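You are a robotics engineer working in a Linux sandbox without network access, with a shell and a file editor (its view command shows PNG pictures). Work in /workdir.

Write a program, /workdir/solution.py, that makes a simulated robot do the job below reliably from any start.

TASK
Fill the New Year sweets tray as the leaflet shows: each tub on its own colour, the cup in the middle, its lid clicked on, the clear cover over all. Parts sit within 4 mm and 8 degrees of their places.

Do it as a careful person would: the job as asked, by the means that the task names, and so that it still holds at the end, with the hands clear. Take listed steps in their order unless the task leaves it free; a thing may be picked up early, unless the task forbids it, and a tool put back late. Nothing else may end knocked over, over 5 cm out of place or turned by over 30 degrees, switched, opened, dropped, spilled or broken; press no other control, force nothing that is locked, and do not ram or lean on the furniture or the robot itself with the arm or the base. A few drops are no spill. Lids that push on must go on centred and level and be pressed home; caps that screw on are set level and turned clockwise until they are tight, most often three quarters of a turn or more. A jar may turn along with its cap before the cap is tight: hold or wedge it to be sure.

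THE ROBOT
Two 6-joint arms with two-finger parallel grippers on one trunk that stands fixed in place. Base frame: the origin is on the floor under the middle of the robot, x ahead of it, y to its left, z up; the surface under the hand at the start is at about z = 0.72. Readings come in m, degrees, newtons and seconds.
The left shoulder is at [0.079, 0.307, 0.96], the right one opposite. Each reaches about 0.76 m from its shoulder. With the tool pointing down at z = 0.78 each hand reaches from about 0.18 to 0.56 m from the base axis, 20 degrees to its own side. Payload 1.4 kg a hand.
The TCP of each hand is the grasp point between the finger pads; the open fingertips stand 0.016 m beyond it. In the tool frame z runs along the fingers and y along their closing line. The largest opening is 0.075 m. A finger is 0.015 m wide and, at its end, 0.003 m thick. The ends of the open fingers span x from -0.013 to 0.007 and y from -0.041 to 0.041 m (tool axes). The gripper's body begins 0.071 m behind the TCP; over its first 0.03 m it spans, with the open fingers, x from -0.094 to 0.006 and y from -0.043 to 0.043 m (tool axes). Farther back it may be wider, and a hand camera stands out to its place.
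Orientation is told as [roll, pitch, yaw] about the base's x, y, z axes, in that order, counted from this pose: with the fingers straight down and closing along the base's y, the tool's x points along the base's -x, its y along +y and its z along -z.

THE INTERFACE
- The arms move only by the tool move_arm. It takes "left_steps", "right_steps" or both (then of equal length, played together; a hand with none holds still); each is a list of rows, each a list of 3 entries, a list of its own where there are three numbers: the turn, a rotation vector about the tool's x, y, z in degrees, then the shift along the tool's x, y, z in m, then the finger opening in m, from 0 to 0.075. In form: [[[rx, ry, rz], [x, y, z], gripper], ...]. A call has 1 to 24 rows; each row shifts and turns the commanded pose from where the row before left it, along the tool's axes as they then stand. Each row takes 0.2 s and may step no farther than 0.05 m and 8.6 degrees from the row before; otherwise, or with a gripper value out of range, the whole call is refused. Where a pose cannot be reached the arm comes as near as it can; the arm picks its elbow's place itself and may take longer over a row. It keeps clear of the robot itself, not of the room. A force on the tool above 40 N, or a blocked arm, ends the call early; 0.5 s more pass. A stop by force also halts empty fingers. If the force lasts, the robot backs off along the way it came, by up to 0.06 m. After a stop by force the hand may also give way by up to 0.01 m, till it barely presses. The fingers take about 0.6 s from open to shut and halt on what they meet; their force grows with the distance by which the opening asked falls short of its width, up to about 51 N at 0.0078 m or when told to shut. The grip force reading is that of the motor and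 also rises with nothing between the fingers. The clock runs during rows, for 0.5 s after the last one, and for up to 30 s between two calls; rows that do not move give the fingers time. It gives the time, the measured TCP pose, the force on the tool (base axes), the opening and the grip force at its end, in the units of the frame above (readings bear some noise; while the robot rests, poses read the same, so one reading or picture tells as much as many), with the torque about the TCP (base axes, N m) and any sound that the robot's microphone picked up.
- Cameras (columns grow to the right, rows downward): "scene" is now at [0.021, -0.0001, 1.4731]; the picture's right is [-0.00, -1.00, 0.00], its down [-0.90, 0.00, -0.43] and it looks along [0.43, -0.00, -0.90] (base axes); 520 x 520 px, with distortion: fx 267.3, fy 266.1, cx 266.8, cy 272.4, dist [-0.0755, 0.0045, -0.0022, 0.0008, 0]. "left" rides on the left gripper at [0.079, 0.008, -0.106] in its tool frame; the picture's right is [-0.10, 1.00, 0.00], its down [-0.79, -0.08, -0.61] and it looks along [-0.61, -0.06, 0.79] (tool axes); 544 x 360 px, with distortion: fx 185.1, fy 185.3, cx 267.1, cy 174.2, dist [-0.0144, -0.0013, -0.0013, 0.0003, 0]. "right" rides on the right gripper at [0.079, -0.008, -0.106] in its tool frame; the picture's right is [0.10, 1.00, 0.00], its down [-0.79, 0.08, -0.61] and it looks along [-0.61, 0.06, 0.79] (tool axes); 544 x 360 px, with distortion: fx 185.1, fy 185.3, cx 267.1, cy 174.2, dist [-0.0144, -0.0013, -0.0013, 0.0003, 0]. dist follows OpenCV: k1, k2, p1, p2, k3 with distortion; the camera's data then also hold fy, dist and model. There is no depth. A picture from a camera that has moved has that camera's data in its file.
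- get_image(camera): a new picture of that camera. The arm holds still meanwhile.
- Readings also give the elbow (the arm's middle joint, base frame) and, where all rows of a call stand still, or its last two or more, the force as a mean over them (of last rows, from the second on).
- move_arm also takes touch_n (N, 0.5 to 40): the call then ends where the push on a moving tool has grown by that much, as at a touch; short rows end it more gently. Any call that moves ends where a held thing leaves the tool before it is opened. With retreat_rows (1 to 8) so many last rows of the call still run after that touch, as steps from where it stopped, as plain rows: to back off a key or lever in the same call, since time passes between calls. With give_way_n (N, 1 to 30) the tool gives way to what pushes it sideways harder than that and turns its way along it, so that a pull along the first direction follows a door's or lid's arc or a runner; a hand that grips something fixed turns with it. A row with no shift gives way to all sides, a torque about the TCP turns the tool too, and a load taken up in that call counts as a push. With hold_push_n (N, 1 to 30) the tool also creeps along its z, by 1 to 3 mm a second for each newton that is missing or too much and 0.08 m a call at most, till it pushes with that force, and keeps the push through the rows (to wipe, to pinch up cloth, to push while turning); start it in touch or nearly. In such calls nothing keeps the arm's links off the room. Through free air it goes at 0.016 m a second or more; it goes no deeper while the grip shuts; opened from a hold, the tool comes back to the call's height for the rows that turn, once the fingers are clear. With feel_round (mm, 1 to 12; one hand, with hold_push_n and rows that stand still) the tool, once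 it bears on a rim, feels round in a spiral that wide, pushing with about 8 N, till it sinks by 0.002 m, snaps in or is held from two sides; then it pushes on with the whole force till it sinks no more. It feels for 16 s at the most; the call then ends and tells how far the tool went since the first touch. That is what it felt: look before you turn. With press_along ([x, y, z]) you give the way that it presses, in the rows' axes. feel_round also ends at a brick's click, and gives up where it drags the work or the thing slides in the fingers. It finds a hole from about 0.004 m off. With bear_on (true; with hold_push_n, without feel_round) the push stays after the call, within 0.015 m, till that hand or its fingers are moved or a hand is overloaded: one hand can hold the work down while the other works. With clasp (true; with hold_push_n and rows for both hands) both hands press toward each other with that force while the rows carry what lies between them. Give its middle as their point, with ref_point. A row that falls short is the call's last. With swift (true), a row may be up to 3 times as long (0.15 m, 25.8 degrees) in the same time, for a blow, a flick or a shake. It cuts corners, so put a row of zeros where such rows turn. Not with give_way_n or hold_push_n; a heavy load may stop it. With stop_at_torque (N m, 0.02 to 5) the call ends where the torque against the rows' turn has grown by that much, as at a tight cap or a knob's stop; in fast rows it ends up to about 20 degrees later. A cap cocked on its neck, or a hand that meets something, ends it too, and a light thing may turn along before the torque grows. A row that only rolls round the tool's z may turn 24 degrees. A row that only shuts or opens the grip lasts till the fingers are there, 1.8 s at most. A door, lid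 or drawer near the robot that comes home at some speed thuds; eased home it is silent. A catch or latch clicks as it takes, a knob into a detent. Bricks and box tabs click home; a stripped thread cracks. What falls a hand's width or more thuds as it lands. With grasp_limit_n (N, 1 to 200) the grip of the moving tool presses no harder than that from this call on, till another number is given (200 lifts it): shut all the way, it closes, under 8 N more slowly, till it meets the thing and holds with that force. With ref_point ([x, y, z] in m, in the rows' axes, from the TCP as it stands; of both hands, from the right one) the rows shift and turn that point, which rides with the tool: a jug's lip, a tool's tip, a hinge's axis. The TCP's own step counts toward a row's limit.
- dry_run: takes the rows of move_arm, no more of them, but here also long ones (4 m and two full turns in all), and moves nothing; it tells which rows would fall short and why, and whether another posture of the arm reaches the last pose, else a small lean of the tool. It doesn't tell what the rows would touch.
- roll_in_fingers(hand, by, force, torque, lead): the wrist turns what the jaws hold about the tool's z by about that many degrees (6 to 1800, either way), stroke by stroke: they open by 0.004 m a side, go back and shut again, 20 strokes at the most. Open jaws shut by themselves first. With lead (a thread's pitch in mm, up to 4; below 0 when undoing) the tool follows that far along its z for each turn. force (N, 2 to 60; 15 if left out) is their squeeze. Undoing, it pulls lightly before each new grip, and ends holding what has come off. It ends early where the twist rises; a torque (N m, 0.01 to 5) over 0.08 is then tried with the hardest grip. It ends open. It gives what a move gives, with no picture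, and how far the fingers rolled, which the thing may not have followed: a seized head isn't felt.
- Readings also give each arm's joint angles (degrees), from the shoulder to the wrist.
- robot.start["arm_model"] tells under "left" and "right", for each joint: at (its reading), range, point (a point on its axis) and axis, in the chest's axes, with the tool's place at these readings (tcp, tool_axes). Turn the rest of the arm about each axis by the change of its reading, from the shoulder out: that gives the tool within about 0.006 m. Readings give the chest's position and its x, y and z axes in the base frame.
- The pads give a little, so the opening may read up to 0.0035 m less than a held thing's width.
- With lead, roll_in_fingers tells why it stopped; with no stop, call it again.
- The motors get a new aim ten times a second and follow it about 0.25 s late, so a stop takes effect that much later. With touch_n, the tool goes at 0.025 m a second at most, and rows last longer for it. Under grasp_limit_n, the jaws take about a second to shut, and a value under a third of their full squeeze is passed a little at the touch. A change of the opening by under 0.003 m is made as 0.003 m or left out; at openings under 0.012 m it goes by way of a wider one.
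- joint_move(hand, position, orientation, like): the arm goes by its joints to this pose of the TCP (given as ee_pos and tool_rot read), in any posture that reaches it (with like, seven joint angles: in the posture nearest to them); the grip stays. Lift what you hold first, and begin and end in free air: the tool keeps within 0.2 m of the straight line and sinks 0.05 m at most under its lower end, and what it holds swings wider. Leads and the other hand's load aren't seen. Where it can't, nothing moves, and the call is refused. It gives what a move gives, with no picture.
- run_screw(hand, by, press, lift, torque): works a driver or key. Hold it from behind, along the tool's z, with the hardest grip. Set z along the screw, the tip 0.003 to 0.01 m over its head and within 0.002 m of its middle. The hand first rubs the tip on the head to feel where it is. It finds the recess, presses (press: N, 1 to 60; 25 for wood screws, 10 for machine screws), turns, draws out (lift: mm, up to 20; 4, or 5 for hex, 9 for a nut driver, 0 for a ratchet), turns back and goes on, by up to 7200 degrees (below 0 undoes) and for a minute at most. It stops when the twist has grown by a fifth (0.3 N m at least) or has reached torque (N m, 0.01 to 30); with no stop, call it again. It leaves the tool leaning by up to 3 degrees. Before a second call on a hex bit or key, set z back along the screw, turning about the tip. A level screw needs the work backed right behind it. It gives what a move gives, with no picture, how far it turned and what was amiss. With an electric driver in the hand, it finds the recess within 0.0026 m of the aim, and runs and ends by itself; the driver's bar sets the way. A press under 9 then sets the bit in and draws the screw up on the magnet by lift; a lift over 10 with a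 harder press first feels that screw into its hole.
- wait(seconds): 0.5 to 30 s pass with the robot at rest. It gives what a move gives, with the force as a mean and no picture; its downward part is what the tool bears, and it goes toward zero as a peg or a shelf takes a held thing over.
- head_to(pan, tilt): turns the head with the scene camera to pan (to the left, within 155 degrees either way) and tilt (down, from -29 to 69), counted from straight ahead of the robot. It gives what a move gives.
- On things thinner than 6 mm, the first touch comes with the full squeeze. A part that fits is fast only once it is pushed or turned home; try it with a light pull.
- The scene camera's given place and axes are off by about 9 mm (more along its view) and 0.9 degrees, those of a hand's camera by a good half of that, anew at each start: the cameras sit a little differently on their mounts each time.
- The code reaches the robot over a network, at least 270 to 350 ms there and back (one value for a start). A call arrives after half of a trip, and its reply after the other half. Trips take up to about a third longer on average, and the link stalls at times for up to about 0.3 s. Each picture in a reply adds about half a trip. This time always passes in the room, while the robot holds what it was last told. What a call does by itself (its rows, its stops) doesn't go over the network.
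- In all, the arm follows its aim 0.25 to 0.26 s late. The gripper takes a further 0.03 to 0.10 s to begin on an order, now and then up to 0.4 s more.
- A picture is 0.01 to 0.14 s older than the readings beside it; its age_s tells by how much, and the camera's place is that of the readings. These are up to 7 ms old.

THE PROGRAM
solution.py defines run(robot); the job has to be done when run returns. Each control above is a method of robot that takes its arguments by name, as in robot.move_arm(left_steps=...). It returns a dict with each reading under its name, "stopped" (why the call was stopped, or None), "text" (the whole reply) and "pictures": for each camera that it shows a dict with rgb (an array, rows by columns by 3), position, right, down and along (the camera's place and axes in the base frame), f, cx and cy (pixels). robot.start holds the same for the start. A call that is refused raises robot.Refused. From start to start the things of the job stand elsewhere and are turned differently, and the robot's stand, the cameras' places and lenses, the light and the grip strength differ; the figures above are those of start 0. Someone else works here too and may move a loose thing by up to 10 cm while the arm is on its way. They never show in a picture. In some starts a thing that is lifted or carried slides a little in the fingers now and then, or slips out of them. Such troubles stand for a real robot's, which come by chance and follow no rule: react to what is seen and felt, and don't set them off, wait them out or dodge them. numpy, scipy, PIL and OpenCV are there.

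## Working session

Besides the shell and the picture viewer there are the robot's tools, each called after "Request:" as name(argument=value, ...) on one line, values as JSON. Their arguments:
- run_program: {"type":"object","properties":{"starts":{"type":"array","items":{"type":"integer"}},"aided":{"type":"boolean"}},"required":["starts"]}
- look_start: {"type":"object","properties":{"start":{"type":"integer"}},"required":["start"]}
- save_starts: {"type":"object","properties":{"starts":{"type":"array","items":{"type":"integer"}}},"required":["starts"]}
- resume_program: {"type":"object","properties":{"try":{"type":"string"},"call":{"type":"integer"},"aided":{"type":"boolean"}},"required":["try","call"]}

Start 0 reads:
t: 0.0
left_ee_pos: [0.2911, 0.4137, 0.9317]
left_tool_rot: [0.8, 0.4, 0.0]
left_contact_force: [0.2, -0.3, -0.2]
left_torque: [0.01, -0.01, 0.02]
left_opening: 0.075
left_grip_force: 0.0
left_joint angles: [-22.0, 6.7, 0.0, 108.6, 64.8, 90.9, -22.0]
left_elbow: [0.107, 0.3191, 1.2218]
right_ee_pos: [0.3733, -0.2561, 0.9337]
right_tool_rot: [0.3, 0.3, -0.1]
right_contact_force: [-0.5, 0.1, -0.4]
right_torque: [0.01, -0.02, 0.0]
right_opening: 0.075
right_grip_force: 0.1
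right_joint angles: [6.9, 20.2, 0.0, 91.2, 68.8, 89.7, 6.9]
right_elbow: [0.1699, -0.287, 1.208]
chest position: [0.0, -0.0001, 0.96]
chest axes: [[1.0, -0.0004, 0.0], [0.0004, 1.0, 0.0], [0.0, 0.0, 1.0]]
head pan, tilt: [-0.1, 64.4]
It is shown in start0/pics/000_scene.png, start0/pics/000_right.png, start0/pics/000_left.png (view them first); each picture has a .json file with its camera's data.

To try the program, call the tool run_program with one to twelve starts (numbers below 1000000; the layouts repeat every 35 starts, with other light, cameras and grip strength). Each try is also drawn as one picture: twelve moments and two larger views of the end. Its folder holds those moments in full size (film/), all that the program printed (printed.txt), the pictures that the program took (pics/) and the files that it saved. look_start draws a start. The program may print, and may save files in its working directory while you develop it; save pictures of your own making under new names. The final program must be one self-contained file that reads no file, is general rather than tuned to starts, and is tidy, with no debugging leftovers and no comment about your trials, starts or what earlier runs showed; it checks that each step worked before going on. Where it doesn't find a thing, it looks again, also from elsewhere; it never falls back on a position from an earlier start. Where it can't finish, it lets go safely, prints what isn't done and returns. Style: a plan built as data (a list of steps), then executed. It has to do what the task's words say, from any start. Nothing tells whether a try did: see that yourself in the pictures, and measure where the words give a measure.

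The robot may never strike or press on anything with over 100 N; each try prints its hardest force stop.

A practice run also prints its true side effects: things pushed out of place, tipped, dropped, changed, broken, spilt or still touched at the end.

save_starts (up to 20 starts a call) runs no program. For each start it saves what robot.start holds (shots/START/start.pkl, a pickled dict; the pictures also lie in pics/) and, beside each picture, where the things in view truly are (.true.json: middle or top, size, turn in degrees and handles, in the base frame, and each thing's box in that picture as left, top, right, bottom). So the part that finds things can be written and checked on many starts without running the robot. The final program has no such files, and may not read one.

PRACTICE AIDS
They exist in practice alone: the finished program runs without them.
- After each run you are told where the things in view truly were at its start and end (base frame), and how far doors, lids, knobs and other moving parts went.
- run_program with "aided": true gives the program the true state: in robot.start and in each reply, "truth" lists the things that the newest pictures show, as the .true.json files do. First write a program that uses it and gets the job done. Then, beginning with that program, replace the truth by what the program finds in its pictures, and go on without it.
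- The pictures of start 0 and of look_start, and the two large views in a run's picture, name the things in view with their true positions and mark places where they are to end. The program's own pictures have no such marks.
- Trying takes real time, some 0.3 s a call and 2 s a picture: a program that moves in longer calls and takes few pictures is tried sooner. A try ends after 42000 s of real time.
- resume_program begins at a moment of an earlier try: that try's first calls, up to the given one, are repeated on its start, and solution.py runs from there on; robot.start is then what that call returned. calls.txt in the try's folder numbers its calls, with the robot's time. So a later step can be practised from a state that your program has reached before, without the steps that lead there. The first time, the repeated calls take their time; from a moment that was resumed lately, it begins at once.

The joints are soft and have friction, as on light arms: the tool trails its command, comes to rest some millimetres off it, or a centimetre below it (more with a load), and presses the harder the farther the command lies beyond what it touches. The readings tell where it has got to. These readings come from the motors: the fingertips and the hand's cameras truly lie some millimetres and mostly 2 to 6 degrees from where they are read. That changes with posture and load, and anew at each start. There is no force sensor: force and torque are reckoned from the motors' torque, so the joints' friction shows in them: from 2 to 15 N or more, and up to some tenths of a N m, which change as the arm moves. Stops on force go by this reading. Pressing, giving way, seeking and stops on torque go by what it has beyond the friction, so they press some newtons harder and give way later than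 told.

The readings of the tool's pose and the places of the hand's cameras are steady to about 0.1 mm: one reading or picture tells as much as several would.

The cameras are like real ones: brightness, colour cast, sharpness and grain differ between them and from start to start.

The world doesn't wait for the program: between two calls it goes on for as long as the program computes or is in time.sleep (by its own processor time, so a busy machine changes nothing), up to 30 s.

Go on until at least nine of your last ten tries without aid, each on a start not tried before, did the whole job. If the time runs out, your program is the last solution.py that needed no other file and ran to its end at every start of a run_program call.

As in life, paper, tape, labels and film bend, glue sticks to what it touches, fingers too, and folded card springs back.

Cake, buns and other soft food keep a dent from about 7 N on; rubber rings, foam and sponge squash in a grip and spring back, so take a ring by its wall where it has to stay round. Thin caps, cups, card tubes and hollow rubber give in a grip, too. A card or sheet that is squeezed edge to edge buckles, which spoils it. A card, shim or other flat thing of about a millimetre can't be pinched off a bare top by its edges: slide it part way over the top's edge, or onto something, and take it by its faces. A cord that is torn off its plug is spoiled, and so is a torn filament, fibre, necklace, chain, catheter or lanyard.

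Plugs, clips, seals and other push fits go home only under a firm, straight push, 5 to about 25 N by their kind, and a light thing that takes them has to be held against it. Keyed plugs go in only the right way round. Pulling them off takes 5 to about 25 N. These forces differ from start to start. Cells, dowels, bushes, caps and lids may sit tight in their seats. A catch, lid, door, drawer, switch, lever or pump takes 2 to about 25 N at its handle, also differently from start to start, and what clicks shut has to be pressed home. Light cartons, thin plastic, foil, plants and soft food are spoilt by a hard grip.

```bash
cd /workdir; ls -laR . | head -50; cat start0/pics/*.json; nproc; python3 -V; pip list 2>/dev/null
```

```text
.:
total 16
drwxr-xr-x  4 agent agent 4096 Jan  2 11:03 .
drwxr-xr-x 22 root  root  4096 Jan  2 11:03 ..
drwxr-xr-x  2 agent agent 4096 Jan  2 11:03 pics
drwxr-xr-x  3 agent agent 4096 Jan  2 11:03 start0

./pics:
total 8
drwxr-xr-x 2 agent agent 4096 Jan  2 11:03 .
drwxr-xr-x 4 agent agent 4096 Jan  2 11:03 ..

./start0:
total 12
drwxr-xr-x 3 agent agent 4096 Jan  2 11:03 .
drwxr-xr-x 4 agent agent 4096 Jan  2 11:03 ..
drwxr-xr-x 2 agent agent 4096 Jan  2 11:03 pics

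./start0/pics:
total 1012
drwxr-xr-x 2 agent agent   4096 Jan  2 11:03 .
drwxr-xr-x 3 agent agent   4096 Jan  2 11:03 ..
-rw-r--r-- 1 agent agent    279 Jan  1  1970 000_left.json
-rw-r--r-- 1 agent agent 313126 Jan  1  1970 000_left.png
-rw-r--r-- 1 agent agent    279 Jan  1  1970 000_right.json
-rw-r--r-- 1 agent agent 290876 Jan  1  1970 000_right.png
-rw-r--r-- 1 agent agent    275 Jan  1  1970 000_scene.json
-rw-r--r-- 1 agent agent 404197 Jan  1  1970 000_scene.png
{"position": [0.2125, 0.4215, 1.0386], "right": [0.0979, 0.9951, 0.0122], "down": [0.7914, -0.0853, 0.6053], "along": [0.6034, -0.0496, -0.7959], "f": 185.1, "cx": 267.1, "cy": 174.2, "fy": 185.3, "dist": [-0.0144, -0.0013, -0.0013, 0.0003, 0], "model": "radial", "age_s": 0.044}{"position": [0.2934, -0.2646, 1.0408], "right": [-0.0965, 0.9953, 0.0049], "down": [0.7909, 0.0737, 0.6075], "along": [0.6042, 0.0625, -0.7943], "f": 185.1, "cx": 267.1, "cy": 174.2, "fy": 185.3, "dist": [-0.0144, -0.0013, -0.0013, 0.0003, 0], "model": "radial", "age_s": 0.018}{"position": [0.021, -0.0001, 1.4731], "right": [-0.0016, -1.0, 0.0], "down": [-0.9016, 0.0015, -0.4325], "along": [0.4325, -0.0007, -0.9016], "f": 267.3, "cx": 266.8, "cy": 272.4, "fy": 266.1, "dist": [-0.0755, 0.0045, -0.0022, 0.0008, 0], "model": "radial", "age_s": 0.016}2
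Python 3.13.15
```

View /workdir/start0/pics/000_scene.png

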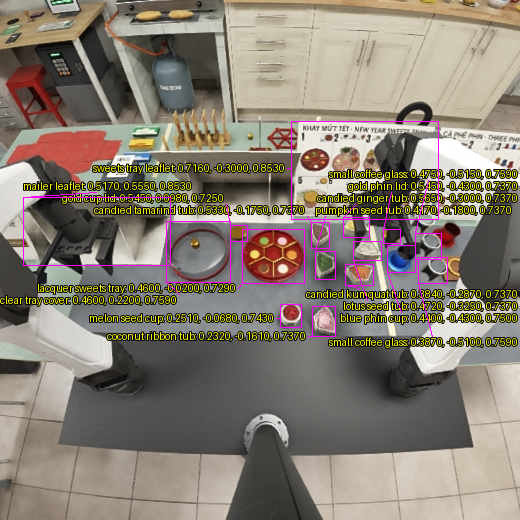

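View /workdir/start0/pics/000_right.png

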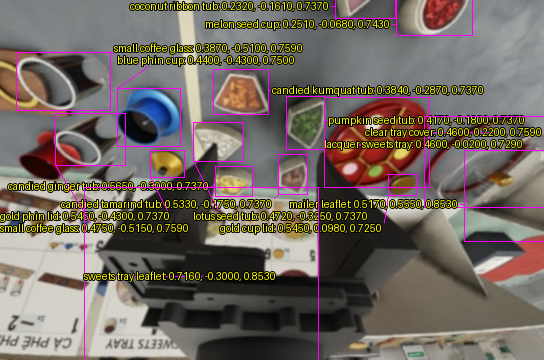

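View /workdir/start0/pics/000_left.png

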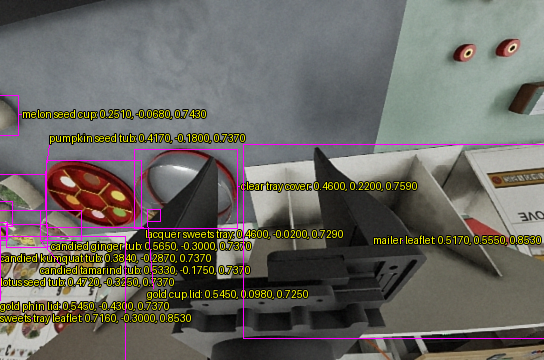

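Request:
save_starts(starts=[0,1,2,3,4,5,6,7,8,9,10,11,12,13,14,15,16,17,18,19])

```text
shots/0: start.pkl, pics/000_scene.true.json, pics/000_right.true.json, pics/000_left.true.json
shots/1: start.pkl, pics/000_scene.true.json, pics/000_right.true.json, pics/000_left.true.json
shots/2: start.pkl, pics/000_scene.true.json, pics/000_right.true.json, pics/000_left.true.json
shots/3: start.pkl, pics/000_scene.true.json, pics/000_right.true.json, pics/000_left.true.json
shots/4: start.pkl, pics/000_scene.true.json, pics/000_right.true.json, pics/000_left.true.json
shots/5: start.pkl, pics/000_scene.true.json, pics/000_right.true.json, pics/000_left.true.json
shots/6: start.pkl, pics/000_scene.true.json, pics/000_right.true.json, pics/000_left.true.json
shots/7: start.pkl, pics/000_scene.true.json, pics/000_right.true.json, pics/000_left.true.json
shots/8: start.pkl, pics/000_scene.true.json, pics/000_right.true.json, pics/000_left.true.json
shots/9: start.pkl, pics/000_scene.true.json, pics/000_right.true.json, pics/000_left.true.json
shots/10: start.pkl, pics/000_scene.true.json, pics/000_right.true.json, pics/000_left.true.json
shots/11: start.pkl, pics/000_scene.true.json, pics/000_right.true.json, pics/000_left.true.json
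shots/12: start.pkl, pics/000_scene.true.json, pics/000_right.true.json, pics/000_left.true.json
shots/13: start.pkl, pics/000_scene.true.json, pics/000_right.true.json, pics/000_left.true.json
shots/14: start.pkl, pics/000_scene.true.json, pics/000_right.true.json, pics/000_left.true.json
shots/15: start.pkl, pics/000_scene.true.json, pics/000_right.true.json, pics/000_left.true.json
shots/16: start.pkl, pics/000_scene.true.json, pics/000_right.true.json, pics/000_left.true.json
shots/17: start.pkl, pics/000_scene.true.json, pics/000_right.true.json, pics/000_left.true.json
shots/18: start.pkl, pics/000_scene.true.json, pics/000_right.true.json, pics/000_left.true.json
shots/19: start.pkl, pics/000_scene.true.json, pics/000_right.true.json, pics/000_left.true.json
```

Request:
look_start(start=1)

```text
t: 0.0
left_ee_pos: [0.3089, 0.1247, 1.0042]
left_tool_rot: [-0.5, 0.0, -0.2]
left_contact_force: [0.5, -0.6, -0.5]
left_torque: [-0.03, -0.01, 0.02]
left_opening: 0.0751
left_grip_force: 0.1
left_joint angles: [30.7, 15.3, 0.0, 81.7, 82.8, 89.5, 30.5]
left_elbow: [0.137, 0.2539, 1.215]
right_ee_pos: [0.305, -0.1355, 1.0147]
right_tool_rot: [-0.3, 0.1, 0.2]
right_contact_force: [-0.2, 0.0, 0.7]
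right_torque: [0.0, 0.03, -0.03]
right_opening: 0.0751
right_grip_force: 0.0
right_joint angles: [29.8, 14.2, 0.0, 80.7, 85.4, 90.2, 29.6]
right_elbow: [0.1329, -0.2579, 1.216]
chest position: [-0.0001, 0.0, 0.96]
chest axes: [[1.0, -0.0004, 0.0], [0.0004, 1.0, 0.0], [0.0, 0.0, 1.0]]
head pan, tilt: [10.1, 64.3]
pictures: runs/002_start1/pics/000_scene.png, runs/002_start1/pics/000_right.png, runs/002_start1/pics/000_left.png
```

```bash
cd /workdir; ls shots/0 shots/0/pics; cat shots/0/pics/000_scene.true.json; python3 -c "
import pickle
d=pickle.load(open('shots/0/start.pkl','rb'))
for k,v in d.items():
    if k=='pictures':
        for c,p in v.items(): print(c,{a:(b if a!='rgb' else b.shape) for a,b in p.items()})
    else: print(k,repr(v))
"; python3 -c "import cv2,scipy,numpy,PIL;print(cv2.__version__,scipy.__version__,numpy.__version__,PIL.__version__)"; python3 -c "import matplotlib; print(matplotlib.__version__)"
```

```text
shots/0:
pics
start.pkl

shots/0/pics:
000_left.json
000_left.png
000_left.true.json
000_right.json
000_right.png
000_right.true.json
000_scene.json
000_scene.png
000_scene.true.json
{"time_s": 0.0, "things": [{"name": "lacquer sweets tray", "centre": [0.46, -0.02, 0.729], "size": [0.199, 0.199, 0.019], "yaw": -90.0, "tilt": 0, "foot_top_z": [0.72, 0.739], "box": [242, 229, 304, 283]}, {"name": "candied kumquat tub", "centre": [0.384, -0.287, 0.737], "size": [0.054, 0.083, 0.034], "yaw": 1.0, "tilt": 0, "foot_top_z": [0.72, 0.754], "box": [345, 264, 373, 285]}, {"name": "coconut ribbon tub", "centre": [0.232, -0.161, 0.737], "size": [0.054, 0.083, 0.034], "yaw": -75.0, "tilt": 0, "foot_top_z": [0.72, 0.754], "box": [312, 306, 335, 336]}, {"name": "pumpkin seed tub", "centre": [0.417, -0.18, 0.737], "size": [0.054, 0.083, 0.034], "yaw": 91.0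, "tilt": 0, "foot_top_z": [0.72, 0.754], "box": [315, 251, 335, 279]}, {"name": "candied ginger tub", "centre": [0.565, -0.3, 0.737], "size": [0.054, 0.083, 0.034], "yaw": 174.0, "tilt": 0, "foot_top_z": [0.72, 0.754], "box": [343, 217, 369, 237]}, {"name": "candied tamarind tub", "centre": [0.533, -0.175, 0.737], "size": [0.054, 0.083, 0.034], "yaw": 97.0, "tilt": 0, "foot_top_z": [0.72, 0.754], "box": [311, 222, 329, 248]}, {"name": "lotus seed tub", "centre": [0.472, -0.325, 0.737], "size": [0.054, 0.083, 0.034], "yaw": 170.0, "tilt": 0, "foot_top_z": [0.72, 0.754], "box": [353, 241, 381, 260]}, {"name": "melon seed cup", "centre": [0.251, -0.068, 0.743], "size": [0.056, 0.056, 0.046], "yaw": 2.0, "tilt": 0, "foot_top_z": [0.72, 0.766], "box": [280, 304, 301, 327]}, {"name": "clear tray cover", "centre": [0.46, 0.22, 0.759], "size": [0.194, 0.194, 0.078], "yaw": -90.0, "tilt": 0, "foot_top_z": [0.72, 0.798], "box": [166, 221, 230, 282]}, {"name": "gold cup lid", "centre": [0.545, 0.098, 0.725], "size": [0.057, 0.057, 0.011], "yaw": 180.0, "tilt": 0, "foot_top_z": [0.72, 0.731], "box": [230, 225, 247, 241]}, {"name": "blue phin cup", "centre": [0.44, -0.43, 0.75], "size": [0.082, 0.082, 0.06], "yaw": -90.0, "tilt": 0, "foot_top_z": [0.72, 0.78], "box": [387, 245, 415, 272]}, {"name": "mailer leaflet", "centre": [0.517, 0.555, 0.853], "size": [0.42, 0.193, 0.265], "yaw": 90.0, "tilt": 0, "foot_top_z": [0.72, 0.985], "box": [23, 197, 170, 265]}, {"name": "small coffee glass", "centre": [0.387, -0.51, 0.759], "size": [0.058, 0.058, 0.078], "yaw": -90.0, "tilt": 0, "foot_top_z": [0.72, 0.798], "box": [418, 257, 447, 283]}, {"name": "gold phin lid", "centre": [0.545, -0.43, 0.737], "size": [0.064, 0.064, 0.034], "yaw": -90.0, "tilt": 0, "foot_top_z": [0.72, 0.754], "box":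 [383, 229, 400, 243]}, {"name": "small coffee glass", "centre": [0.475, -0.515, 0.759], "size": [0.058, 0.058, 0.078], "yaw": -90.0, "tilt": 0, "foot_top_z": [0.72, 0.798], "box": [415, 233, 441, 259]}, {"name": "sweets tray leaflet", "centre": [0.716, -0.3, 0.853], "size": [0.42, 0.193, 0.265], "yaw": -90.0, "tilt": 0, "foot_top_z": [0.72, 0.985], "box": [291, 121, 438, 219]}]}stopped None
text 't: 0.0\nleft_ee_pos: [0.2911, 0.4137, 0.9317]\nleft_tool_rot: [0.8, 0.4, 0.0]\nleft_contact_force: [0.2, -0.3, -0.2]\nleft_torque: [0.01, -0.01, 0.02]\nleft_opening: 0.075\nleft_grip_force: 0.0\nleft_joint angles: [-22.0, 6.7, 0.0, 108.6, 64.8, 90.9, -22.0]\nleft_elbow: [0.107, 0.3191, 1.2218]\nright_ee_pos: [0.3733, -0.2561, 0.9337]\nright_tool_rot: [0.3, 0.3, -0.1]\nright_contact_force: [-0.5, 0.1, -0.4]\nright_torque: [0.01, -0.02, 0.0]\nright_opening: 0.075\nright_grip_force: 0.1\nright_joint angles: [6.9, 20.2, 0.0, 91.2, 68.8, 89.7, 6.9]\nright_elbow: [0.1699, -0.287, 1.208]\nchest position: [0.0, -0.0001, 0.96]\nchest axes: [[1.0, -0.0004, 0.0], [0.0004, 1.0, 0.0], [0.0, 0.0, 1.0]]\nhead pan, tilt: [-0.1, 64.4]'
t 0.0
left_ee_pos [0.2911, 0.4137, 0.9317]
left_tool_rot [0.8, 0.4, 0.0]
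left_contact_force [0.2, -0.3, -0.2]
left_torque [0.01, -0.01, 0.02]
left_opening 0.075
left_grip_force 0.0
left_joint angles [-22.0, 6.7, 0.0, 108.6, 64.8, 90.9, -22.0]
left_elbow [0.107, 0.3191, 1.2218]
right_ee_pos [0.3733, -0.2561, 0.9337]
right_tool_rot [0.3, 0.3, -0.1]
right_contact_force [-0.5, 0.1, -0.4]
right_torque [0.01, -0.02, 0.0]
right_opening 0.075
right_grip_force 0.1
right_joint angles [6.9, 20.2, 0.0, 91.2, 68.8, 89.7, 6.9]
right_elbow [0.1699, -0.287, 1.208]
chest position [0.0, -0.0001, 0.96]
chest axes [[1.0, -0.0004, 0.0], [0.0004, 1.0, 0.0], [0.0, 0.0, 1.0]]
head pan, tilt [-0.1, 64.4]
scene {'position': array([ 2.1000e-02, -1.0000e-04,  1.4731e+00]), 'right': array([-0.0016, -1.    ,  0.    ]), 'down': array([-0.9016,  0.0015, -0.4325]), 'along': array([ 4.325e-01, -7.000e-04, -9.016e-01]), 'f': 267.3, 'cx': 266.8, 'cy': 272.4, 'fy': 266.1, 'dist': array([-0.0755,  0.0045, -0.0022,  0.0008,  0.    ]), 'model': 'radial', 'age_s': 0.016, 'rgb': (520, 520, 3)}
right {'position': array([ 0.2934, -0.2646,  1.0408]), 'right': array([-0.0965,  0.9953,  0.0049]), 'down': array([0.7909, 0.0737, 0.6075]), 'along': array([ 0.6042,  0.0625, -0.7943]), 'f': 185.1, 'cx': 267.1, 'cy': 174.2, 'fy': 185.3, 'dist': array([-0.0144, -0.0013, -0.0013,  0.0003,  0.    ]), 'model': 'radial', 'age_s': 0.018, 'rgb': (360, 544, 3)}
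left {'position': array([0.2125, 0.4215, 1.0386]), 'right': array([0.0979, 0.9951, 0.0122]), 'down': array([ 0.7914, -0.0853,  0.6053]), 'along': array([ 0.6034, -0.0496, -0.7959]), 'f': 185.1, 'cx': 267.1, 'cy': 174.2, 'fy': 185.3, 'dist': array([-0.0144, -0.0013, -0.0013,  0.0003,  0.    ]), 'model': 'radial', 'age_s': 0.044, 'rgb': (360, 544, 3)}
arm_model {'left': {'at': [-21.96, 6.73, 0.0, 108.59, 64.77, 90.87, -21.95], 'range': [[-148.0, 173.0], [-88.0, 118.0], [0.0, 0.0], [2.0, 175.0], [-88.0, 88.0], [2.0, 178.0], [-118.0, 118.0]], 'point': [[0.06, 0.3, -0.0409], [0.0786, 0.3075, 0.0], [0.0786, 0.3075, 0.0], [0.1072, 0.319, 0.2622], [0.3364, 0.4115, 0.2117], [0.373, 0.4262, 0.1376], [0.3361, 0.4119, 0.1024]], 'axis': [[0.0, 0.0, -1.0], [-0.374, 0.9274, 0.0], [0.0, 0.0, 0.0], [-0.374, 0.9274, 0.0], [-0.374, 0.9274, 0.0], [0.9274, 0.374, -0.0014], [0.007, -0.0136, 0.9999]], 'slides': [False, False, False, False, False, False, False], 'tcp': [0.2912, 0.4137, -0.0283], 'tool_axes': [[-1.0, -0.0003, 0.007], [-0.0002, 0.9999, 0.0136], [-0.007, 0.0136, -0.9999]]}, 'right': {'at': [6.89, 20.25, 0.0, 91.25, 68.8, 89.67, 6.93], 'range': [[-148.0, 173.0], [-88.0, 118.0], [0.0, 0.0], [2.0, 175.0], [-88.0, 88.0], [2.0, 178.0], [-118.0, 118.0]], 'point': [[0.06, -0.3, -0.0409], [0.0799, -0.2976, 0.0], [0.0799, -0.2976, 0.0], [0.1706, -0.2866, 0.2477], [0.4187, -0.2566, 0.2137], [0.4575, -0.252, 0.1395], [0.4181, -0.2565, 0.1044]], 'axis': [[0.0, 0.0, 1.0], [-0.12, 0.9928, 0.0], [0.0, 0.0, 0.0], [-0.12, 0.9928, 0.0], [-0.12, 0.9928, 0.0], [-0.9928, -0.12, 0.0052], [-0.0058, 0.0051, -1.0]], 'slides': [False, False, False, False, False, False, False], 'tcp': [0.3734, -0.2558, -0.0263], 'tool_axes': [[-1.0, 0.0006, 0.0058], [0.0007, 1.0, 0.0051], [-0.0058, 0.0051, -1.0]]}}
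4.12.0 1.16.1 2.3.5 12.3.0Traceback (most recent call last):
  File "<string>", line 1, in <module>
    import matplotlib; print(matplotlib.__version__)
    ^^^^^^^^^^^^^^^^^
ModuleNotFoundError: No module named 'matplotlib'
```

View /workdir/runs/002_start1/pics/000_scene.png

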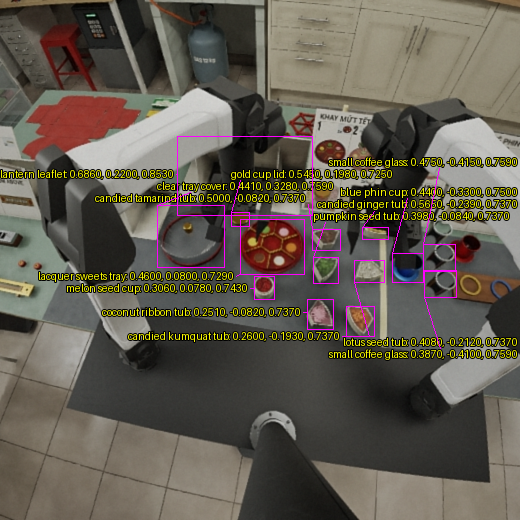

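Request:
save_starts(starts=[20,21,22,23,24,25,26,27,28,29,30,31,32,33,34])

```text
shots/20: start.pkl, pics/000_scene.true.json, pics/000_right.true.json, pics/000_left.true.json
shots/21: start.pkl, pics/000_scene.true.json, pics/000_right.true.json, pics/000_left.true.json
shots/22: start.pkl, pics/000_scene.true.json, pics/000_right.true.json, pics/000_left.true.json
shots/23: start.pkl, pics/000_scene.true.json, pics/000_right.true.json, pics/000_left.true.json
shots/24: start.pkl, pics/000_scene.true.json, pics/000_right.true.json, pics/000_left.true.json
shots/25: start.pkl, pics/000_scene.true.json, pics/000_right.true.json, pics/000_left.true.json
shots/26: start.pkl, pics/000_scene.true.json, pics/000_right.true.json, pics/000_left.true.json
shots/27: start.pkl, pics/000_scene.true.json, pics/000_right.true.json, pics/000_left.true.json
shots/28: start.pkl, pics/000_scene.true.json, pics/000_right.true.json, pics/000_left.true.json
shots/29: start.pkl, pics/000_scene.true.json, pics/000_right.true.json, pics/000_left.true.json
shots/30: start.pkl, pics/000_scene.true.json, pics/000_right.true.json, pics/000_left.true.json
shots/31: start.pkl, pics/000_scene.true.json, pics/000_right.true.json, pics/000_left.true.json
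shots/32: start.pkl, pics/000_scene.true.json, pics/000_right.true.json, pics/000_left.true.json
shots/33: start.pkl, pics/000_scene.true.json, pics/000_right.true.json, pics/000_left.true.json
shots/34: start.pkl, pics/000_scene.true.json, pics/000_right.true.json, pics/000_left.true.json
```

```bash
cd /workdir; cat > summ.py <<'E'
import json,pickle,glob,os
for s in range(35):
    if not os.path.exists(f'shots/{s}'): continue
    d=pickle.load(open(f'shots/{s}/start.pkl','rb'))
    T={}
    for c in ['scene','left','right']:
        for t in json.load(open(f'shots/{s}/pics/000_{c}.true.json'))['things']:
            T[t['name']+(str(t['centre']) if 'glass' in t['name'] else '')]=t
    print('==',s,d['left_ee_pos'],d['right_ee_pos'],d['head pan, tilt'],d['chest position'])
    o=[]
    for n,t in sorted(T.items()):
        if any(k in n for k in ['tub','tray cover','melon','gold cup lid','lacquer']):
            o.append(f"{n.replace('candied ','').split()[0]}({t['centre'][0]:.3f},{t['centre'][1]:.3f},{t['yaw']:.0f})")
    print('  ',' '.join(o))
    print('   other:',' '.join(f"{t['name']}({t['centre'][0]:.2f},{t['centre'][1]:.2f},h{t['foot_top_z'][1]})" for n,t in T.items() if not any(k in n for k in ['tub','tray cover','melon','gold cup lid','lacquer'])))
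E
python3 summ.py
```

```text
== 0 [0.2911, 0.4137, 0.9317] [0.3733, -0.2561, 0.9337] [-0.1, 64.4] [0.0, -0.0001, 0.96]
   ginger(0.565,-0.300,174) kumquat(0.384,-0.287,1) tamarind(0.533,-0.175,97) clear(0.460,0.220,-90) coconut(0.232,-0.161,-75) gold(0.545,0.098,180) lacquer(0.460,-0.020,-90) lotus(0.472,-0.325,170) melon(0.251,-0.068,2) pumpkin(0.417,-0.180,91)
   other: blue phin cup(0.44,-0.43,h0.78) mailer leaflet(0.52,0.56,h0.985) small coffee glass(0.39,-0.51,h0.798) gold phin lid(0.55,-0.43,h0.754) small coffee glass(0.47,-0.52,h0.798) sweets tray leaflet(0.72,-0.30,h0.985)
== 1 [0.3089, 0.1247, 1.0042] [0.305, -0.1355, 1.0147] [10.1, 64.3] [-0.0001, 0.0, 0.96]
   ginger(0.565,-0.239,-179) kumquat(0.260,-0.193,121) tamarind(0.500,-0.082,14) clear(0.441,0.328,-91) coconut(0.251,-0.082,-57) gold(0.545,0.198,180) lacquer(0.460,0.080,-90) lotus(0.408,-0.212,-161) melon(0.306,0.078,34) pumpkin(0.398,-0.084,-119)
   other: blue phin cup(0.44,-0.33,h0.78) small coffee glass(0.39,-0.41,h0.798) gold phin lid(0.55,-0.33,h0.754) small coffee glass(0.47,-0.41,h0.798) lantern leaflet(0.69,0.22,h0.985)
== 2 [0.3531, 0.176, 0.9342] [0.276, -0.4431, 0.9909] [11.8, 65.2] [-0.0, 0.0, 0.96]
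   ginger(0.590,-0.153,-173) kumquat(0.262,-0.025,-110) tamarind(0.578,-0.032,-6) clear(0.510,0.370,-90) coconut(0.407,-0.048,83) gold(0.595,0.248,180) lacquer(0.510,0.130,-90) lotus(0.481,-0.151,74) melon(0.339,0.140,44) pumpkin(0.500,-0.035,2)
   other: small coffee glass(0.44,-0.36,h0.798) coffee serving board(0.47,-0.57,h0.738) small coffee glass(0.53,-0.36,h0.798) blue phin cup(0.49,-0.28,h0.78) red phin cup(0.58,-0.47,h0.78) small coffee glass(0.61,-0.37,h0.798)
== 3 [0.3335, 0.2099, 0.9623] [0.2735, -0.448, 0.9561] [9.5, 66.4] [-0.0, 0.0001, 0.9598]
   ginger(0.376,-0.069,3) kumquat(0.397,-0.212,9) tamarind(0.559,-0.085,10) clear(0.464,0.328,-91) coconut(0.286,-0.050,-157) gold(0.253,0.081,-53) lacquer(0.469,0.094,-93) lotus(0.508,-0.202,88) melon(0.254,0.174,79) pumpkin(0.481,-0.079,-3)
   other: small coffee glass(0.39,-0.41,h0.798) small coffee glass(0.47,-0.41,h0.798) blue phin cup(0.44,-0.33,h0.78) coffee serving board(0.41,-0.62,h0.738) red phin cup(0.54,-0.52,h0.78) small coffee glass(0.56,-0.42,h0.798)
== 4 [0.3503, 0.1815, 0.9662] [0.3165, -0.1033, 0.9682] [10.3, 64.8] [0.0001, 0.0, 0.9601]
   ginger(0.563,-0.166,-29) kumquat(0.317,-0.261,165) tamarind(0.514,-0.055,106) clear(0.406,0.365,-82) coconut(0.237,0.106,130) gold(0.545,0.248,180) lacquer(0.460,0.130,-90) lotus(0.470,-0.163,179) melon(0.382,-0.082,44) pumpkin(0.239,-0.022,52)
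   other: blue phin cup(0.44,-0.28,h0.78) small coffee glass(0.39,-0.36,h0.798) gold phin lid(0.55,-0.28,h0.754) small coffee glass(0.47,-0.36,h0.798) lantern leaflet(0.69,0.27,h0.985) small coffee glass(0.56,-0.37,h0.798)
== 5 [0.2716, 0.0237, 0.9354] [0.316, -0.2372, 0.9848] [-9.3, 59.7] [0.0, -0.0001, 0.9599]
   ginger(0.605,-0.376,178) kumquat(0.304,-0.301,125) tamarind(0.619,-0.236,8) clear(0.467,0.150,-93) coconut(0.422,-0.235,-157) gold(0.595,0.048,180) lacquer(0.510,-0.070,-90) lotus(0.500,-0.369,154) melon(0.315,-0.117,154) pumpkin(0.517,-0.245,-16)
   other: blue phin cup(0.49,-0.48,h0.78) small coffee glass(0.44,-0.56,h0.798) gold phin lid(0.59,-0.48,h0.754)
== 6 [0.3647, 0.152, 0.9347] [0.3358, -0.208, 0.9342] [5.8, 53.9] [0.0, -0.0001, 0.96]
   ginger(0.535,-0.319,-172) kumquat(0.443,-0.324,83) tamarind(0.569,-0.194,-7) clear(0.460,0.220,-90) coconut(0.253,0.112,59) gold(0.545,0.098,180) lacquer(0.460,-0.020,-90) lotus(0.463,-0.207,142) melon(0.292,-0.004,58) pumpkin(0.307,-0.189,114)
   other: blue phin cup(0.44,-0.43,h0.78) small coffee glass(0.39,-0.51,h0.798) lantern leaflet(0.69,0.12,h0.985) gold phin lid(0.55,-0.43,h0.754) small coffee glass(0.47,-0.52,h0.798) sweets tray leaflet(0.72,-0.30,h0.985)
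== 7 [0.2619, 0.0752, 1.0049] [0.3314, -0.2135, 0.9935] [7.7, 64.3] [0.0, 0.0, 0.9598]
   ginger(0.221,-0.221,-161) kumquat(0.390,-0.251,4) tamarind(0.491,-0.129,176) clear(0.461,0.278,-91) coconut(0.282,-0.073,-17) gold(0.545,0.148,180) lacquer(0.460,0.030,-90) lotus(0.478,-0.273,-173) melon(0.316,0.054,-74) pumpkin(0.562,-0.247,168)
   other: blue phin cup(0.44,-0.38,h0.78) small coffee glass(0.39,-0.46,h0.798) gold phin lid(0.55,-0.38,h0.754) small coffee glass(0.47,-0.47,h0.798) small coffee glass(0.56,-0.47,h0.798) sweets tray leaflet(0.72,-0.25,h0.985)
== 8 [0.3288, 0.0541, 0.9358] [0.2654, -0.5823, 0.9583] [-11.8, 54.7] [0.0001, -0.0001, 0.9599]
   ginger(0.582,-0.367,-178) kumquat(0.445,-0.373,35) tamarind(0.408,-0.134,4) clear(0.560,0.170,-90) coconut(0.512,-0.250,-173) gold(0.645,0.048,180) lacquer(0.560,-0.070,-90) lotus(0.595,-0.248,-179) melon(0.402,0.032,35) pumpkin(0.360,-0.259,16)
   other: small coffee glass(0.49,-0.56,h0.798) blue phin cup(0.54,-0.48,h0.78) small coffee glass(0.57,-0.56,h0.798) coffee serving board(0.52,-0.77,h0.738) red phin cup(0.64,-0.67,h0.78) small coffee glass(0.66,-0.57,h0.798)
== 9 [0.2723, 0.0263, 0.9741] [0.2474, -0.5939, 0.935] [-15.7, 60.1] [-0.0, 0.0, 0.9602]
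   ginger(0.612,-0.373,-172) kumquat(0.334,-0.385,56) tamarind(0.619,-0.238,-9) clear(0.501,0.172,-90) coconut(0.485,-0.243,-6) gold(0.595,0.048,180) lacquer(0.510,-0.070,-90) lotus(0.453,-0.374,179) melon(0.365,0.026,-76) pumpkin(0.321,-0.162,-177)
   other: small coffee glass(0.44,-0.56,h0.798) blue phin cup(0.49,-0.48,h0.78) small coffee glass(0.53,-0.56,h0.798) coffee serving board(0.47,-0.77,h0.738) red phin cup(0.58,-0.67,h0.78) small coffee glass(0.61,-0.57,h0.798)
== 10 [0.3708, 0.1311, 0.9337] [0.2612, -0.4639, 1.0162] [6.1, 59.0] [0.0001, -0.0, 0.96]
   ginger(0.619,-0.204,170) kumquat(0.300,-0.252,-141) tamarind(0.574,-0.093,17) clear(0.510,0.320,-90) coconut(0.464,-0.098,-170) gold(0.342,0.278,5) lacquer(0.503,0.097,-91) lotus(0.414,-0.224,175) melon(0.303,0.052,-138) pumpkin(0.273,-0.066,-110)
   other: small coffee glass(0.44,-0.41,h0.798) small coffee glass(0.53,-0.41,h0.798) blue phin cup(0.49,-0.33,h0.78) coffee serving board(0.47,-0.62,h0.738) lantern leaflet(0.74,0.22,h0.985) red phin cup(0.58,-0.52,h0.78)
== 11 [0.2612, 0.0719, 0.9964] [0.2835, -0.1767, 1.0205] [3.7, 64.1] [0.0001, -0.0001, 0.9599]
   ginger(0.562,-0.221,-94) kumquat(0.299,-0.212,22) tamarind(0.395,-0.266,-170) clear(0.460,0.270,-90) coconut(0.237,-0.026,-174) gold(0.545,0.148,180) lacquer(0.460,0.030,-90) lotus(0.473,-0.252,-177) melon(0.231,0.087,-148) pumpkin(0.559,-0.130,-6)
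   other: blue phin cup(0.44,-0.38,h0.78) small coffee glass(0.39,-0.46,h0.798) gold phin lid(0.55,-0.38,h0.754) small coffee glass(0.47,-0.47,h0.798)
== 12 [0.385, 0.1973, 0.9332] [0.3144, -0.1106, 0.9764] [14.7, 65.5] [-0.0, 0.0, 0.9601]
   ginger(0.538,-0.155,151) kumquat(0.219,-0.167,-128) tamarind(0.534,-0.036,10) clear(0.447,0.381,-91) coconut(0.282,0.019,108) gold(0.545,0.248,180) lacquer(0.460,0.130,-90) lotus(0.426,-0.084,60) melon(0.311,0.227,-93) pumpkin(0.262,0.130,40)
   other: blue phin cup(0.44,-0.28,h0.78) small coffee glass(0.39,-0.36,h0.798) lantern leaflet(0.69,0.27,h0.985) gold phin lid(0.55,-0.28,h0.754) small coffee glass(0.47,-0.36,h0.798) small coffee glass(0.56,-0.37,h0.798)
== 13 [0.2964, 0.4026, 0.9609] [0.3468, -0.3259, 0.9593] [-11.1, 54.4] [0.0001, 0.0002, 0.9601]
   ginger(0.661,-0.327,-164) kumquat(0.357,-0.166,-48) tamarind(0.358,-0.279,-82) clear(0.565,0.177,-88) coconut(0.488,-0.260,172) gold(0.383,0.057,-65) lacquer(0.560,-0.070,-90) lotus(0.500,-0.380,177) melon(0.395,-0.040,-117) pumpkin(0.573,-0.249,7)
   other: blue phin cup(0.54,-0.48,h0.78) small coffee glass(0.49,-0.56,h0.798) mailer leaflet(0.62,0.51,h0.985) small coffee glass(0.57,-0.56,h0.798) brass clamp frame(0.28,0.72,h0.735) frame rest(0.28,0.72,h0.73)
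== 14 [0.3155, 0.1055, 0.9346] [0.2956, -0.1549, 1.0212] [-5.2, 64.0] [-0.0, -0.0001, 0.9601]
   ginger(0.427,-0.315,-76) kumquat(0.320,-0.326,-167) tamarind(0.524,-0.213,-153) clear(0.460,0.220,-90) coconut(0.245,-0.166,-72) gold(0.545,0.098,180) lacquer(0.460,-0.020,-90) lotus(0.280,-0.053,-151) melon(0.334,0.119,-86) pumpkin(0.406,-0.213,-52)
   other: lantern leaflet(0.69,0.12,h0.985) blue phin cup(0.44,-0.43,h0.78)
== 15 [0.3481, 0.1882, 0.9333] [0.3577, -0.4791, 0.9321] [11.3, 60.5] [0.0002, -0.0, 0.96]
   ginger(0.247,0.009,-160) kumquat(0.291,-0.161,-23) tamarind(0.567,-0.063,2) clear(0.437,0.374,-89) coconut(0.389,-0.078,-173) gold(0.287,0.130,129) lacquer(0.460,0.130,-90) lotus(0.515,-0.169,-19) melon(0.273,0.248,-71) pumpkin(0.484,-0.045,0)
   other: small coffee glass(0.39,-0.36,h0.798) coffee serving board(0.41,-0.57,h0.738) small coffee glass(0.47,-0.36,h0.798) red phin cup(0.54,-0.47,h0.78) blue phin cup(0.44,-0.28,h0.78) small coffee glass(0.56,-0.37,h0.798)
== 16 [0.3014, 0.1429, 1.0052] [0.3535, -0.4908, 0.9336] [9.1, 65.8] [-0.0, -0.0, 0.9601]
   ginger(0.667,-0.155,-177) kumquat(0.417,-0.155,4) tamarind(0.661,-0.046,6) clear(0.560,0.370,-90) coconut(0.499,-0.079,177) gold(0.645,0.248,180) lacquer(0.564,0.118,-89) lotus(0.388,0.023,56) melon(0.401,0.252,69) pumpkin(0.586,-0.103,0)
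   other: small coffee glass(0.49,-0.36,h0.798) coffee serving board(0.52,-0.57,h0.738) small coffee glass(0.57,-0.36,h0.798) blue phin cup(0.54,-0.28,h0.78) red phin cup(0.64,-0.47,h0.78) small coffee glass(0.66,-0.37,h0.798)
== 17 [0.3523, 0.1773, 0.9342] [0.317, -0.102, 0.9738] [15.8, 63.8] [-0.0001, 0.0001, 0.9601]
   ginger(0.571,-0.167,-179) kumquat(0.312,-0.166,9) tamarind(0.512,-0.032,2) clear(0.470,0.374,-92) coconut(0.223,0.042,108) gold(0.545,0.248,180) lacquer(0.460,0.130,-90) lotus(0.477,-0.152,177) melon(0.309,0.149,-100) pumpkin(0.362,-0.045,28)
   other: blue phin cup(0.44,-0.28,h0.78) small coffee glass(0.39,-0.36,h0.798) gold phin lid(0.55,-0.28,h0.754) small coffee glass(0.47,-0.36,h0.798) lantern leaflet(0.69,0.27,h0.985) small coffee glass(0.56,-0.37,h0.798)
== 18 [0.31, 0.1266, 1.0078] [0.3606, -0.2216, 0.972] [3.7, 62.5] [-0.0, -0.0001, 0.96]
   ginger(0.600,-0.262,172) kumquat(0.437,-0.280,1) tamarind(0.403,-0.149,100) clear(0.496,0.273,-93) coconut(0.263,-0.182,-33) gold(0.310,0.013,-37) lacquer(0.515,0.045,-93) lotus(0.517,-0.254,-179) melon(0.264,0.135,-97) pumpkin(0.541,-0.149,62)
   other: blue phin cup(0.49,-0.38,h0.78) small coffee glass(0.44,-0.46,h0.798) small coffee glass(0.53,-0.47,h0.798) gold phin lid(0.59,-0.38,h0.754) small coffee glass(0.61,-0.47,h0.798) sweets tray leaflet(0.77,-0.25,h0.985)
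== 19 [0.2973, 0.1514, 0.977] [0.3396, -0.5097, 0.9337] [12.5, 65.1] [-0.0001, 0.0001, 0.9599]
   ginger(0.562,-0.204,178) kumquat(0.331,-0.211,-147) tamarind(0.567,-0.092,-6) clear(0.460,0.320,-90) coconut(0.215,0.094,-163) gold(0.545,0.198,180) lacquer(0.460,0.080,-90) lotus(0.440,-0.222,-179) melon(0.304,0.134,92) pumpkin(0.468,-0.079,-84)
   other: small coffee glass(0.39,-0.41,h0.798) small coffee glass(0.47,-0.41,h0.798) coffee serving board(0.41,-0.62,h0.738) red phin cup(0.54,-0.52,h0.78) blue phin cup(0.44,-0.33,h0.78) small coffee glass(0.56,-0.42,h0.798)
== 20 [0.3064, 0.1332, 0.9645] [0.3503, -0.1805, 0.9562] [11.9, 67.6] [0.0002, 0.0, 0.9601]
   ginger(0.610,-0.206,163) kumquat(0.347,-0.174,89) tamarind(0.608,-0.092,-2) clear(0.509,0.330,-92) coconut(0.327,-0.048,-143) gold(0.595,0.198,180) lacquer(0.520,0.073,-87) lotus(0.499,-0.224,143) melon(0.354,0.099,-111) pumpkin(0.519,-0.108,8)
   other: blue phin cup(0.49,-0.33,h0.78) small coffee glass(0.44,-0.41,h0.798) small coffee glass(0.53,-0.41,h0.798) gold phin lid(0.59,-0.33,h0.754) small coffee glass(0.61,-0.42,h0.798) sweets tray leaflet(0.77,-0.20,h0.985)
== 21 [0.2713, -0.0164, 0.9351] [0.2805, -0.2805, 0.9571] [-16.5, 62.3] [0.0001, 0.0001, 0.96]
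   ginger(0.561,-0.374,178) kumquat(0.259,-0.302,84) tamarind(0.550,-0.253,3) clear(0.427,0.157,-90) coconut(0.325,-0.464,-32) gold(0.271,0.038,-179) lacquer(0.451,-0.072,-90) lotus(0.446,-0.375,167) melon(0.283,-0.087,-3) pumpkin(0.410,-0.232,61)
   other: blue phin cup(0.44,-0.48,h0.78) small coffee glass(0.39,-0.56,h0.798) gold phin lid(0.55,-0.48,h0.754) small coffee glass(0.47,-0.56,h0.798)
== 22 [0.3066, 0.132, 0.9755] [0.2678, -0.4553, 1.0074] [8.7, 61.2] [-0.0, 0.0001, 0.9599]
   ginger(0.607,-0.214,-179) kumquat(0.316,0.059,105) tamarind(0.613,-0.107,11) clear(0.440,0.330,-91) coconut(0.341,-0.090,-85) gold(0.593,0.223,-176) lacquer(0.510,0.080,-90) lotus(0.502,-0.073,-75) melon(0.313,0.158,94) pumpkin(0.337,-0.246,-89)
   other: small coffee glass(0.44,-0.41,h0.798) small coffee glass(0.53,-0.41,h0.798) blue phin cup(0.49,-0.33,h0.78) coffee serving board(0.47,-0.62,h0.738) red phin cup(0.58,-0.52,h0.78) small coffee glass(0.61,-0.42,h0.798)
== 23 [0.2695, 0.0412, 0.9355] [0.3157, -0.2363, 1.0157] [-11.8, 61.2] [-0.0001, -0.0, 0.9601]
   ginger(0.619,-0.373,-180) kumquat(0.304,-0.365,-149) tamarind(0.558,-0.236,13) clear(0.510,0.170,-90) coconut(0.475,-0.238,179) gold(0.595,0.048,180) lacquer(0.510,-0.070,-90) lotus(0.451,-0.360,157) melon(0.275,-0.045,-160) pumpkin(0.314,-0.247,-135)
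   other: blue phin cup(0.49,-0.48,h0.78) small coffee glass(0.44,-0.56,h0.798)
== 24 [0.3855, 0.2077, 0.9336] [0.3108, -0.1238, 1.0013] [16.4, 62.3] [0.0, 0.0, 0.9599]
   ginger(0.556,-0.225,162) kumquat(0.459,-0.091,-16) tamarind(0.556,-0.088,96) clear(0.451,0.322,-91) coconut(0.289,-0.054,80) gold(0.302,0.090,-157) lacquer(0.460,0.080,-90) lotus(0.456,-0.211,-147) melon(0.385,0.198,-90) pumpkin(0.232,-0.181,-171)
   other: lantern leaflet(0.69,0.22,h0.985) blue phin cup(0.44,-0.33,h0.78) small coffee glass(0.39,-0.41,h0.798) gold phin lid(0.55,-0.33,h0.754) small coffee glass(0.47,-0.41,h0.798)
== 25 [0.2703, 0.0444, 0.9344] [0.2318, -0.494, 0.973] [1.5, 63.6] [0.0002, -0.0001, 0.9601]
   ginger(0.562,-0.329,166) kumquat(0.327,-0.244,-158) tamarind(0.560,-0.220,16) clear(0.321,0.210,-94) coconut(0.273,0.051,-73) gold(0.522,0.146,-164) lacquer(0.460,-0.020,-90) lotus(0.438,-0.317,165) melon(0.279,-0.132,47) pumpkin(0.442,-0.189,125)
   other: small coffee glass(0.39,-0.51,h0.798) blue phin cup(0.44,-0.43,h0.78) small coffee glass(0.47,-0.52,h0.798) coffee serving board(0.41,-0.72,h0.738) gold phin lid(0.55,-0.43,h0.754) small coffee glass(0.56,-0.52,h0.798)
== 26 [0.2929, 0.1609, 1.0142] [0.2676, -0.4567, 1.014] [7.1, 63.7] [0.0003, -0.0, 0.96]
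   ginger(0.556,-0.211,178) kumquat(0.266,-0.096,23) tamarind(0.370,-0.202,-167) clear(0.460,0.320,-90) coconut(0.244,0.024,17) gold(0.545,0.198,180) lacquer(0.460,0.080,-90) lotus(0.479,-0.214,177) melon(0.288,0.142,16) pumpkin(0.489,-0.089,94)
   other: small coffee glass(0.39,-0.41,h0.798) small coffee glass(0.47,-0.41,h0.798) blue phin cup(0.44,-0.33,h0.78) coffee serving board(0.41,-0.62,h0.738) red phin cup(0.54,-0.52,h0.78) small coffee glass(0.56,-0.42,h0.798)
== 27 [0.3686, 0.142, 0.9345] [0.3905, -0.2071, 0.9332] [6.1, 61.6] [-0.0002, -0.0, 0.96]
   ginger(0.262,-0.147,-20) kumquat(0.386,-0.092,57) tamarind(0.606,-0.116,-159) clear(0.507,0.326,-90) coconut(0.446,-0.223,139) gold(0.595,0.198,180) lacquer(0.510,0.080,-90) lotus(0.582,-0.228,62) melon(0.306,0.055,71) pumpkin(0.522,-0.091,-2)
   other: blue phin cup(0.49,-0.33,h0.78) small coffee glass(0.44,-0.41,h0.798) small coffee glass(0.53,-0.41,h0.798) gold phin lid(0.59,-0.33,h0.754) small coffee glass(0.61,-0.42,h0.798) sweets tray leaflet(0.77,-0.20,h0.985)
== 28 [0.2649, 0.0638, 0.9921] [0.2428, -0.4849, 0.9721] [8.2, 61.0] [0.0, 0.0001, 0.96]
   ginger(0.618,-0.270,-175) kumquat(0.378,-0.237,-107) tamarind(0.337,-0.107,97) clear(0.332,0.276,84) coconut(0.438,-0.142,179) gold(0.547,0.304,-106) lacquer(0.510,0.030,-90) lotus(0.528,-0.248,166) melon(0.326,-0.005,152) pumpkin(0.570,-0.128,3)
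   other: small coffee glass(0.44,-0.46,h0.798) small coffee glass(0.53,-0.47,h0.798) blue phin cup(0.49,-0.38,h0.78) coffee serving board(0.47,-0.67,h0.738) red phin cup(0.58,-0.56,h0.78) small coffee glass(0.61,-0.47,h0.798)
== 29 [0.3229, 0.0892, 0.9639] [0.3143, -0.2392, 0.9665] [-3.7, 60.9] [0.0, -0.0, 0.9602]
   ginger(0.615,-0.301,170) kumquat(0.334,-0.287,179) tamarind(0.598,-0.181,0) clear(0.508,0.215,-90) coconut(0.338,-0.125,-38) gold(0.298,0.118,-116) lacquer(0.510,-0.020,-90) lotus(0.533,-0.300,-174) melon(0.353,-0.015,151) pumpkin(0.518,-0.192,12)
   other: blue phin cup(0.49,-0.43,h0.78) small coffee glass(0.44,-0.51,h0.798) small coffee glass(0.53,-0.52,h0.798) gold phin lid(0.59,-0.43,h0.754)
== 30 [0.3183, 0.0987, 0.9348] [0.3248, -0.2245, 0.9717] [-0.9, 60.4] [0.0002, -0.0001, 0.96]
   ginger(0.521,-0.279,-4) kumquat(0.229,-0.277,28) tamarind(0.538,-0.151,54) clear(0.460,0.270,-90) coconut(0.427,-0.280,-81) gold(0.545,0.148,180) lacquer(0.474,0.017,-90) lotus(0.308,-0.102,-90) melon(0.385,0.148,-90) pumpkin(0.248,0.096,-108)
   other: blue phin cup(0.44,-0.38,h0.78) small coffee glass(0.39,-0.46,h0.798) small coffee glass(0.47,-0.47,h0.798) gold phin lid(0.55,-0.38,h0.754) lantern leaflet(0.69,0.17,h0.985) small coffee glass(0.56,-0.47,h0.798)
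== 31 [0.3017, 0.1439, 0.9763] [0.366, -0.1476, 0.9336] [7.7, 62.2] [-0.0, -0.0, 0.9601]
   ginger(0.466,-0.152,178) kumquat(0.269,-0.173,179) tamarind(0.558,-0.146,6) clear(0.460,0.320,-90) coconut(0.393,-0.128,3) gold(0.545,0.198,180) lacquer(0.460,0.080,-90) lotus(0.433,-0.242,-86) melon(0.254,0.060,48) pumpkin(0.277,-0.057,102)
   other: blue phin cup(0.44,-0.33,h0.78) small coffee glass(0.39,-0.41,h0.798) gold phin lid(0.55,-0.33,h0.754) small coffee glass(0.47,-0.41,h0.798) sweets tray leaflet(0.72,-0.20,h0.985) small coffee glass(0.56,-0.42,h0.798)
== 32 [0.3049, 0.1372, 1.0163] [0.3006, -0.1459, 0.9682] [7.2, 62.8] [0.0001, 0.0001, 0.9601]
   ginger(0.556,-0.227,-20) kumquat(0.308,-0.092,108) tamarind(0.485,-0.083,112) clear(0.465,0.328,-91) coconut(0.278,0.011,-171) gold(0.545,0.198,180) lacquer(0.460,0.080,-90) lotus(0.457,-0.216,173) melon(0.232,0.197,169) pumpkin(0.305,-0.233,144)
   other: blue phin cup(0.44,-0.33,h0.78) small coffee glass(0.39,-0.41,h0.798) gold phin lid(0.55,-0.33,h0.754) small coffee glass(0.47,-0.41,h0.798) small coffee glass(0.56,-0.42,h0.798) sweets tray leaflet(0.72,-0.20,h0.985)
== 33 [0.2984, 0.1522, 0.991] [0.3062, -0.132, 0.9765] [12.9, 61.2] [0.0, 0.0002, 0.9599]
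   ginger(0.607,-0.185,14) kumquat(0.366,-0.121,-35) tamarind(0.603,-0.077,10) clear(0.428,0.361,179) coconut(0.341,-0.007,55) gold(0.577,0.337,88) lacquer(0.510,0.130,-90) lotus(0.505,-0.168,153) melon(0.350,0.205,89) pumpkin(0.500,-0.039,-7)
   other: blue phin cup(0.49,-0.28,h0.78) small coffee glass(0.44,-0.36,h0.798) small coffee glass(0.53,-0.36,h0.798) gold phin lid(0.59,-0.28,h0.754)
== 34 [0.2732, 0.0145, 0.9357] [0.3484, -0.2864, 0.9342] [-7.9, 63.0] [-0.0001, -0.0002, 0.96]
   ginger(0.563,-0.369,176) kumquat(0.211,-0.317,23) tamarind(0.566,-0.227,0) clear(0.407,0.163,-88) coconut(0.292,-0.165,-67) gold(0.545,0.048,180) lacquer(0.460,-0.070,-90) lotus(0.443,-0.365,159) melon(0.304,-0.055,-109) pumpkin(0.447,-0.246,2)
   other: blue phin cup(0.44,-0.48,h0.78) small coffee glass(0.39,-0.56,h0.798) gold phin lid(0.55,-0.48,h0.754) small coffee glass(0.47,-0.56,h0.798) sweets tray leaflet(0.72,-0.35,h0.985) small coffee glass(0.56,-0.57,h0.798)
```

```bash
cd /workdir; mkdir -p v; python3 -c "
from PIL import Image
im=Image.open('shots/0/pics/000_scene.png').crop((150,110,450,350)).resize((1500,1200),Image.LANCZOS); im.save('v/a.png')
ims=[Image.open(f'shots/{s}/pics/000_scene.png') for s in range(1,13)]
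W=Image.new('RGB',(520*4,400*3))
for i,m in enumerate(ims): W.paste(m.crop((0,60,520,460)),((i%4)*520,(i//4)*400))
W.save('v/b.png')
Image.open('shots/0/pics/000_right.png').resize((1632,1080),Image.LANCZOS).save('v/c.png')
"
```

```text
(no output)
```

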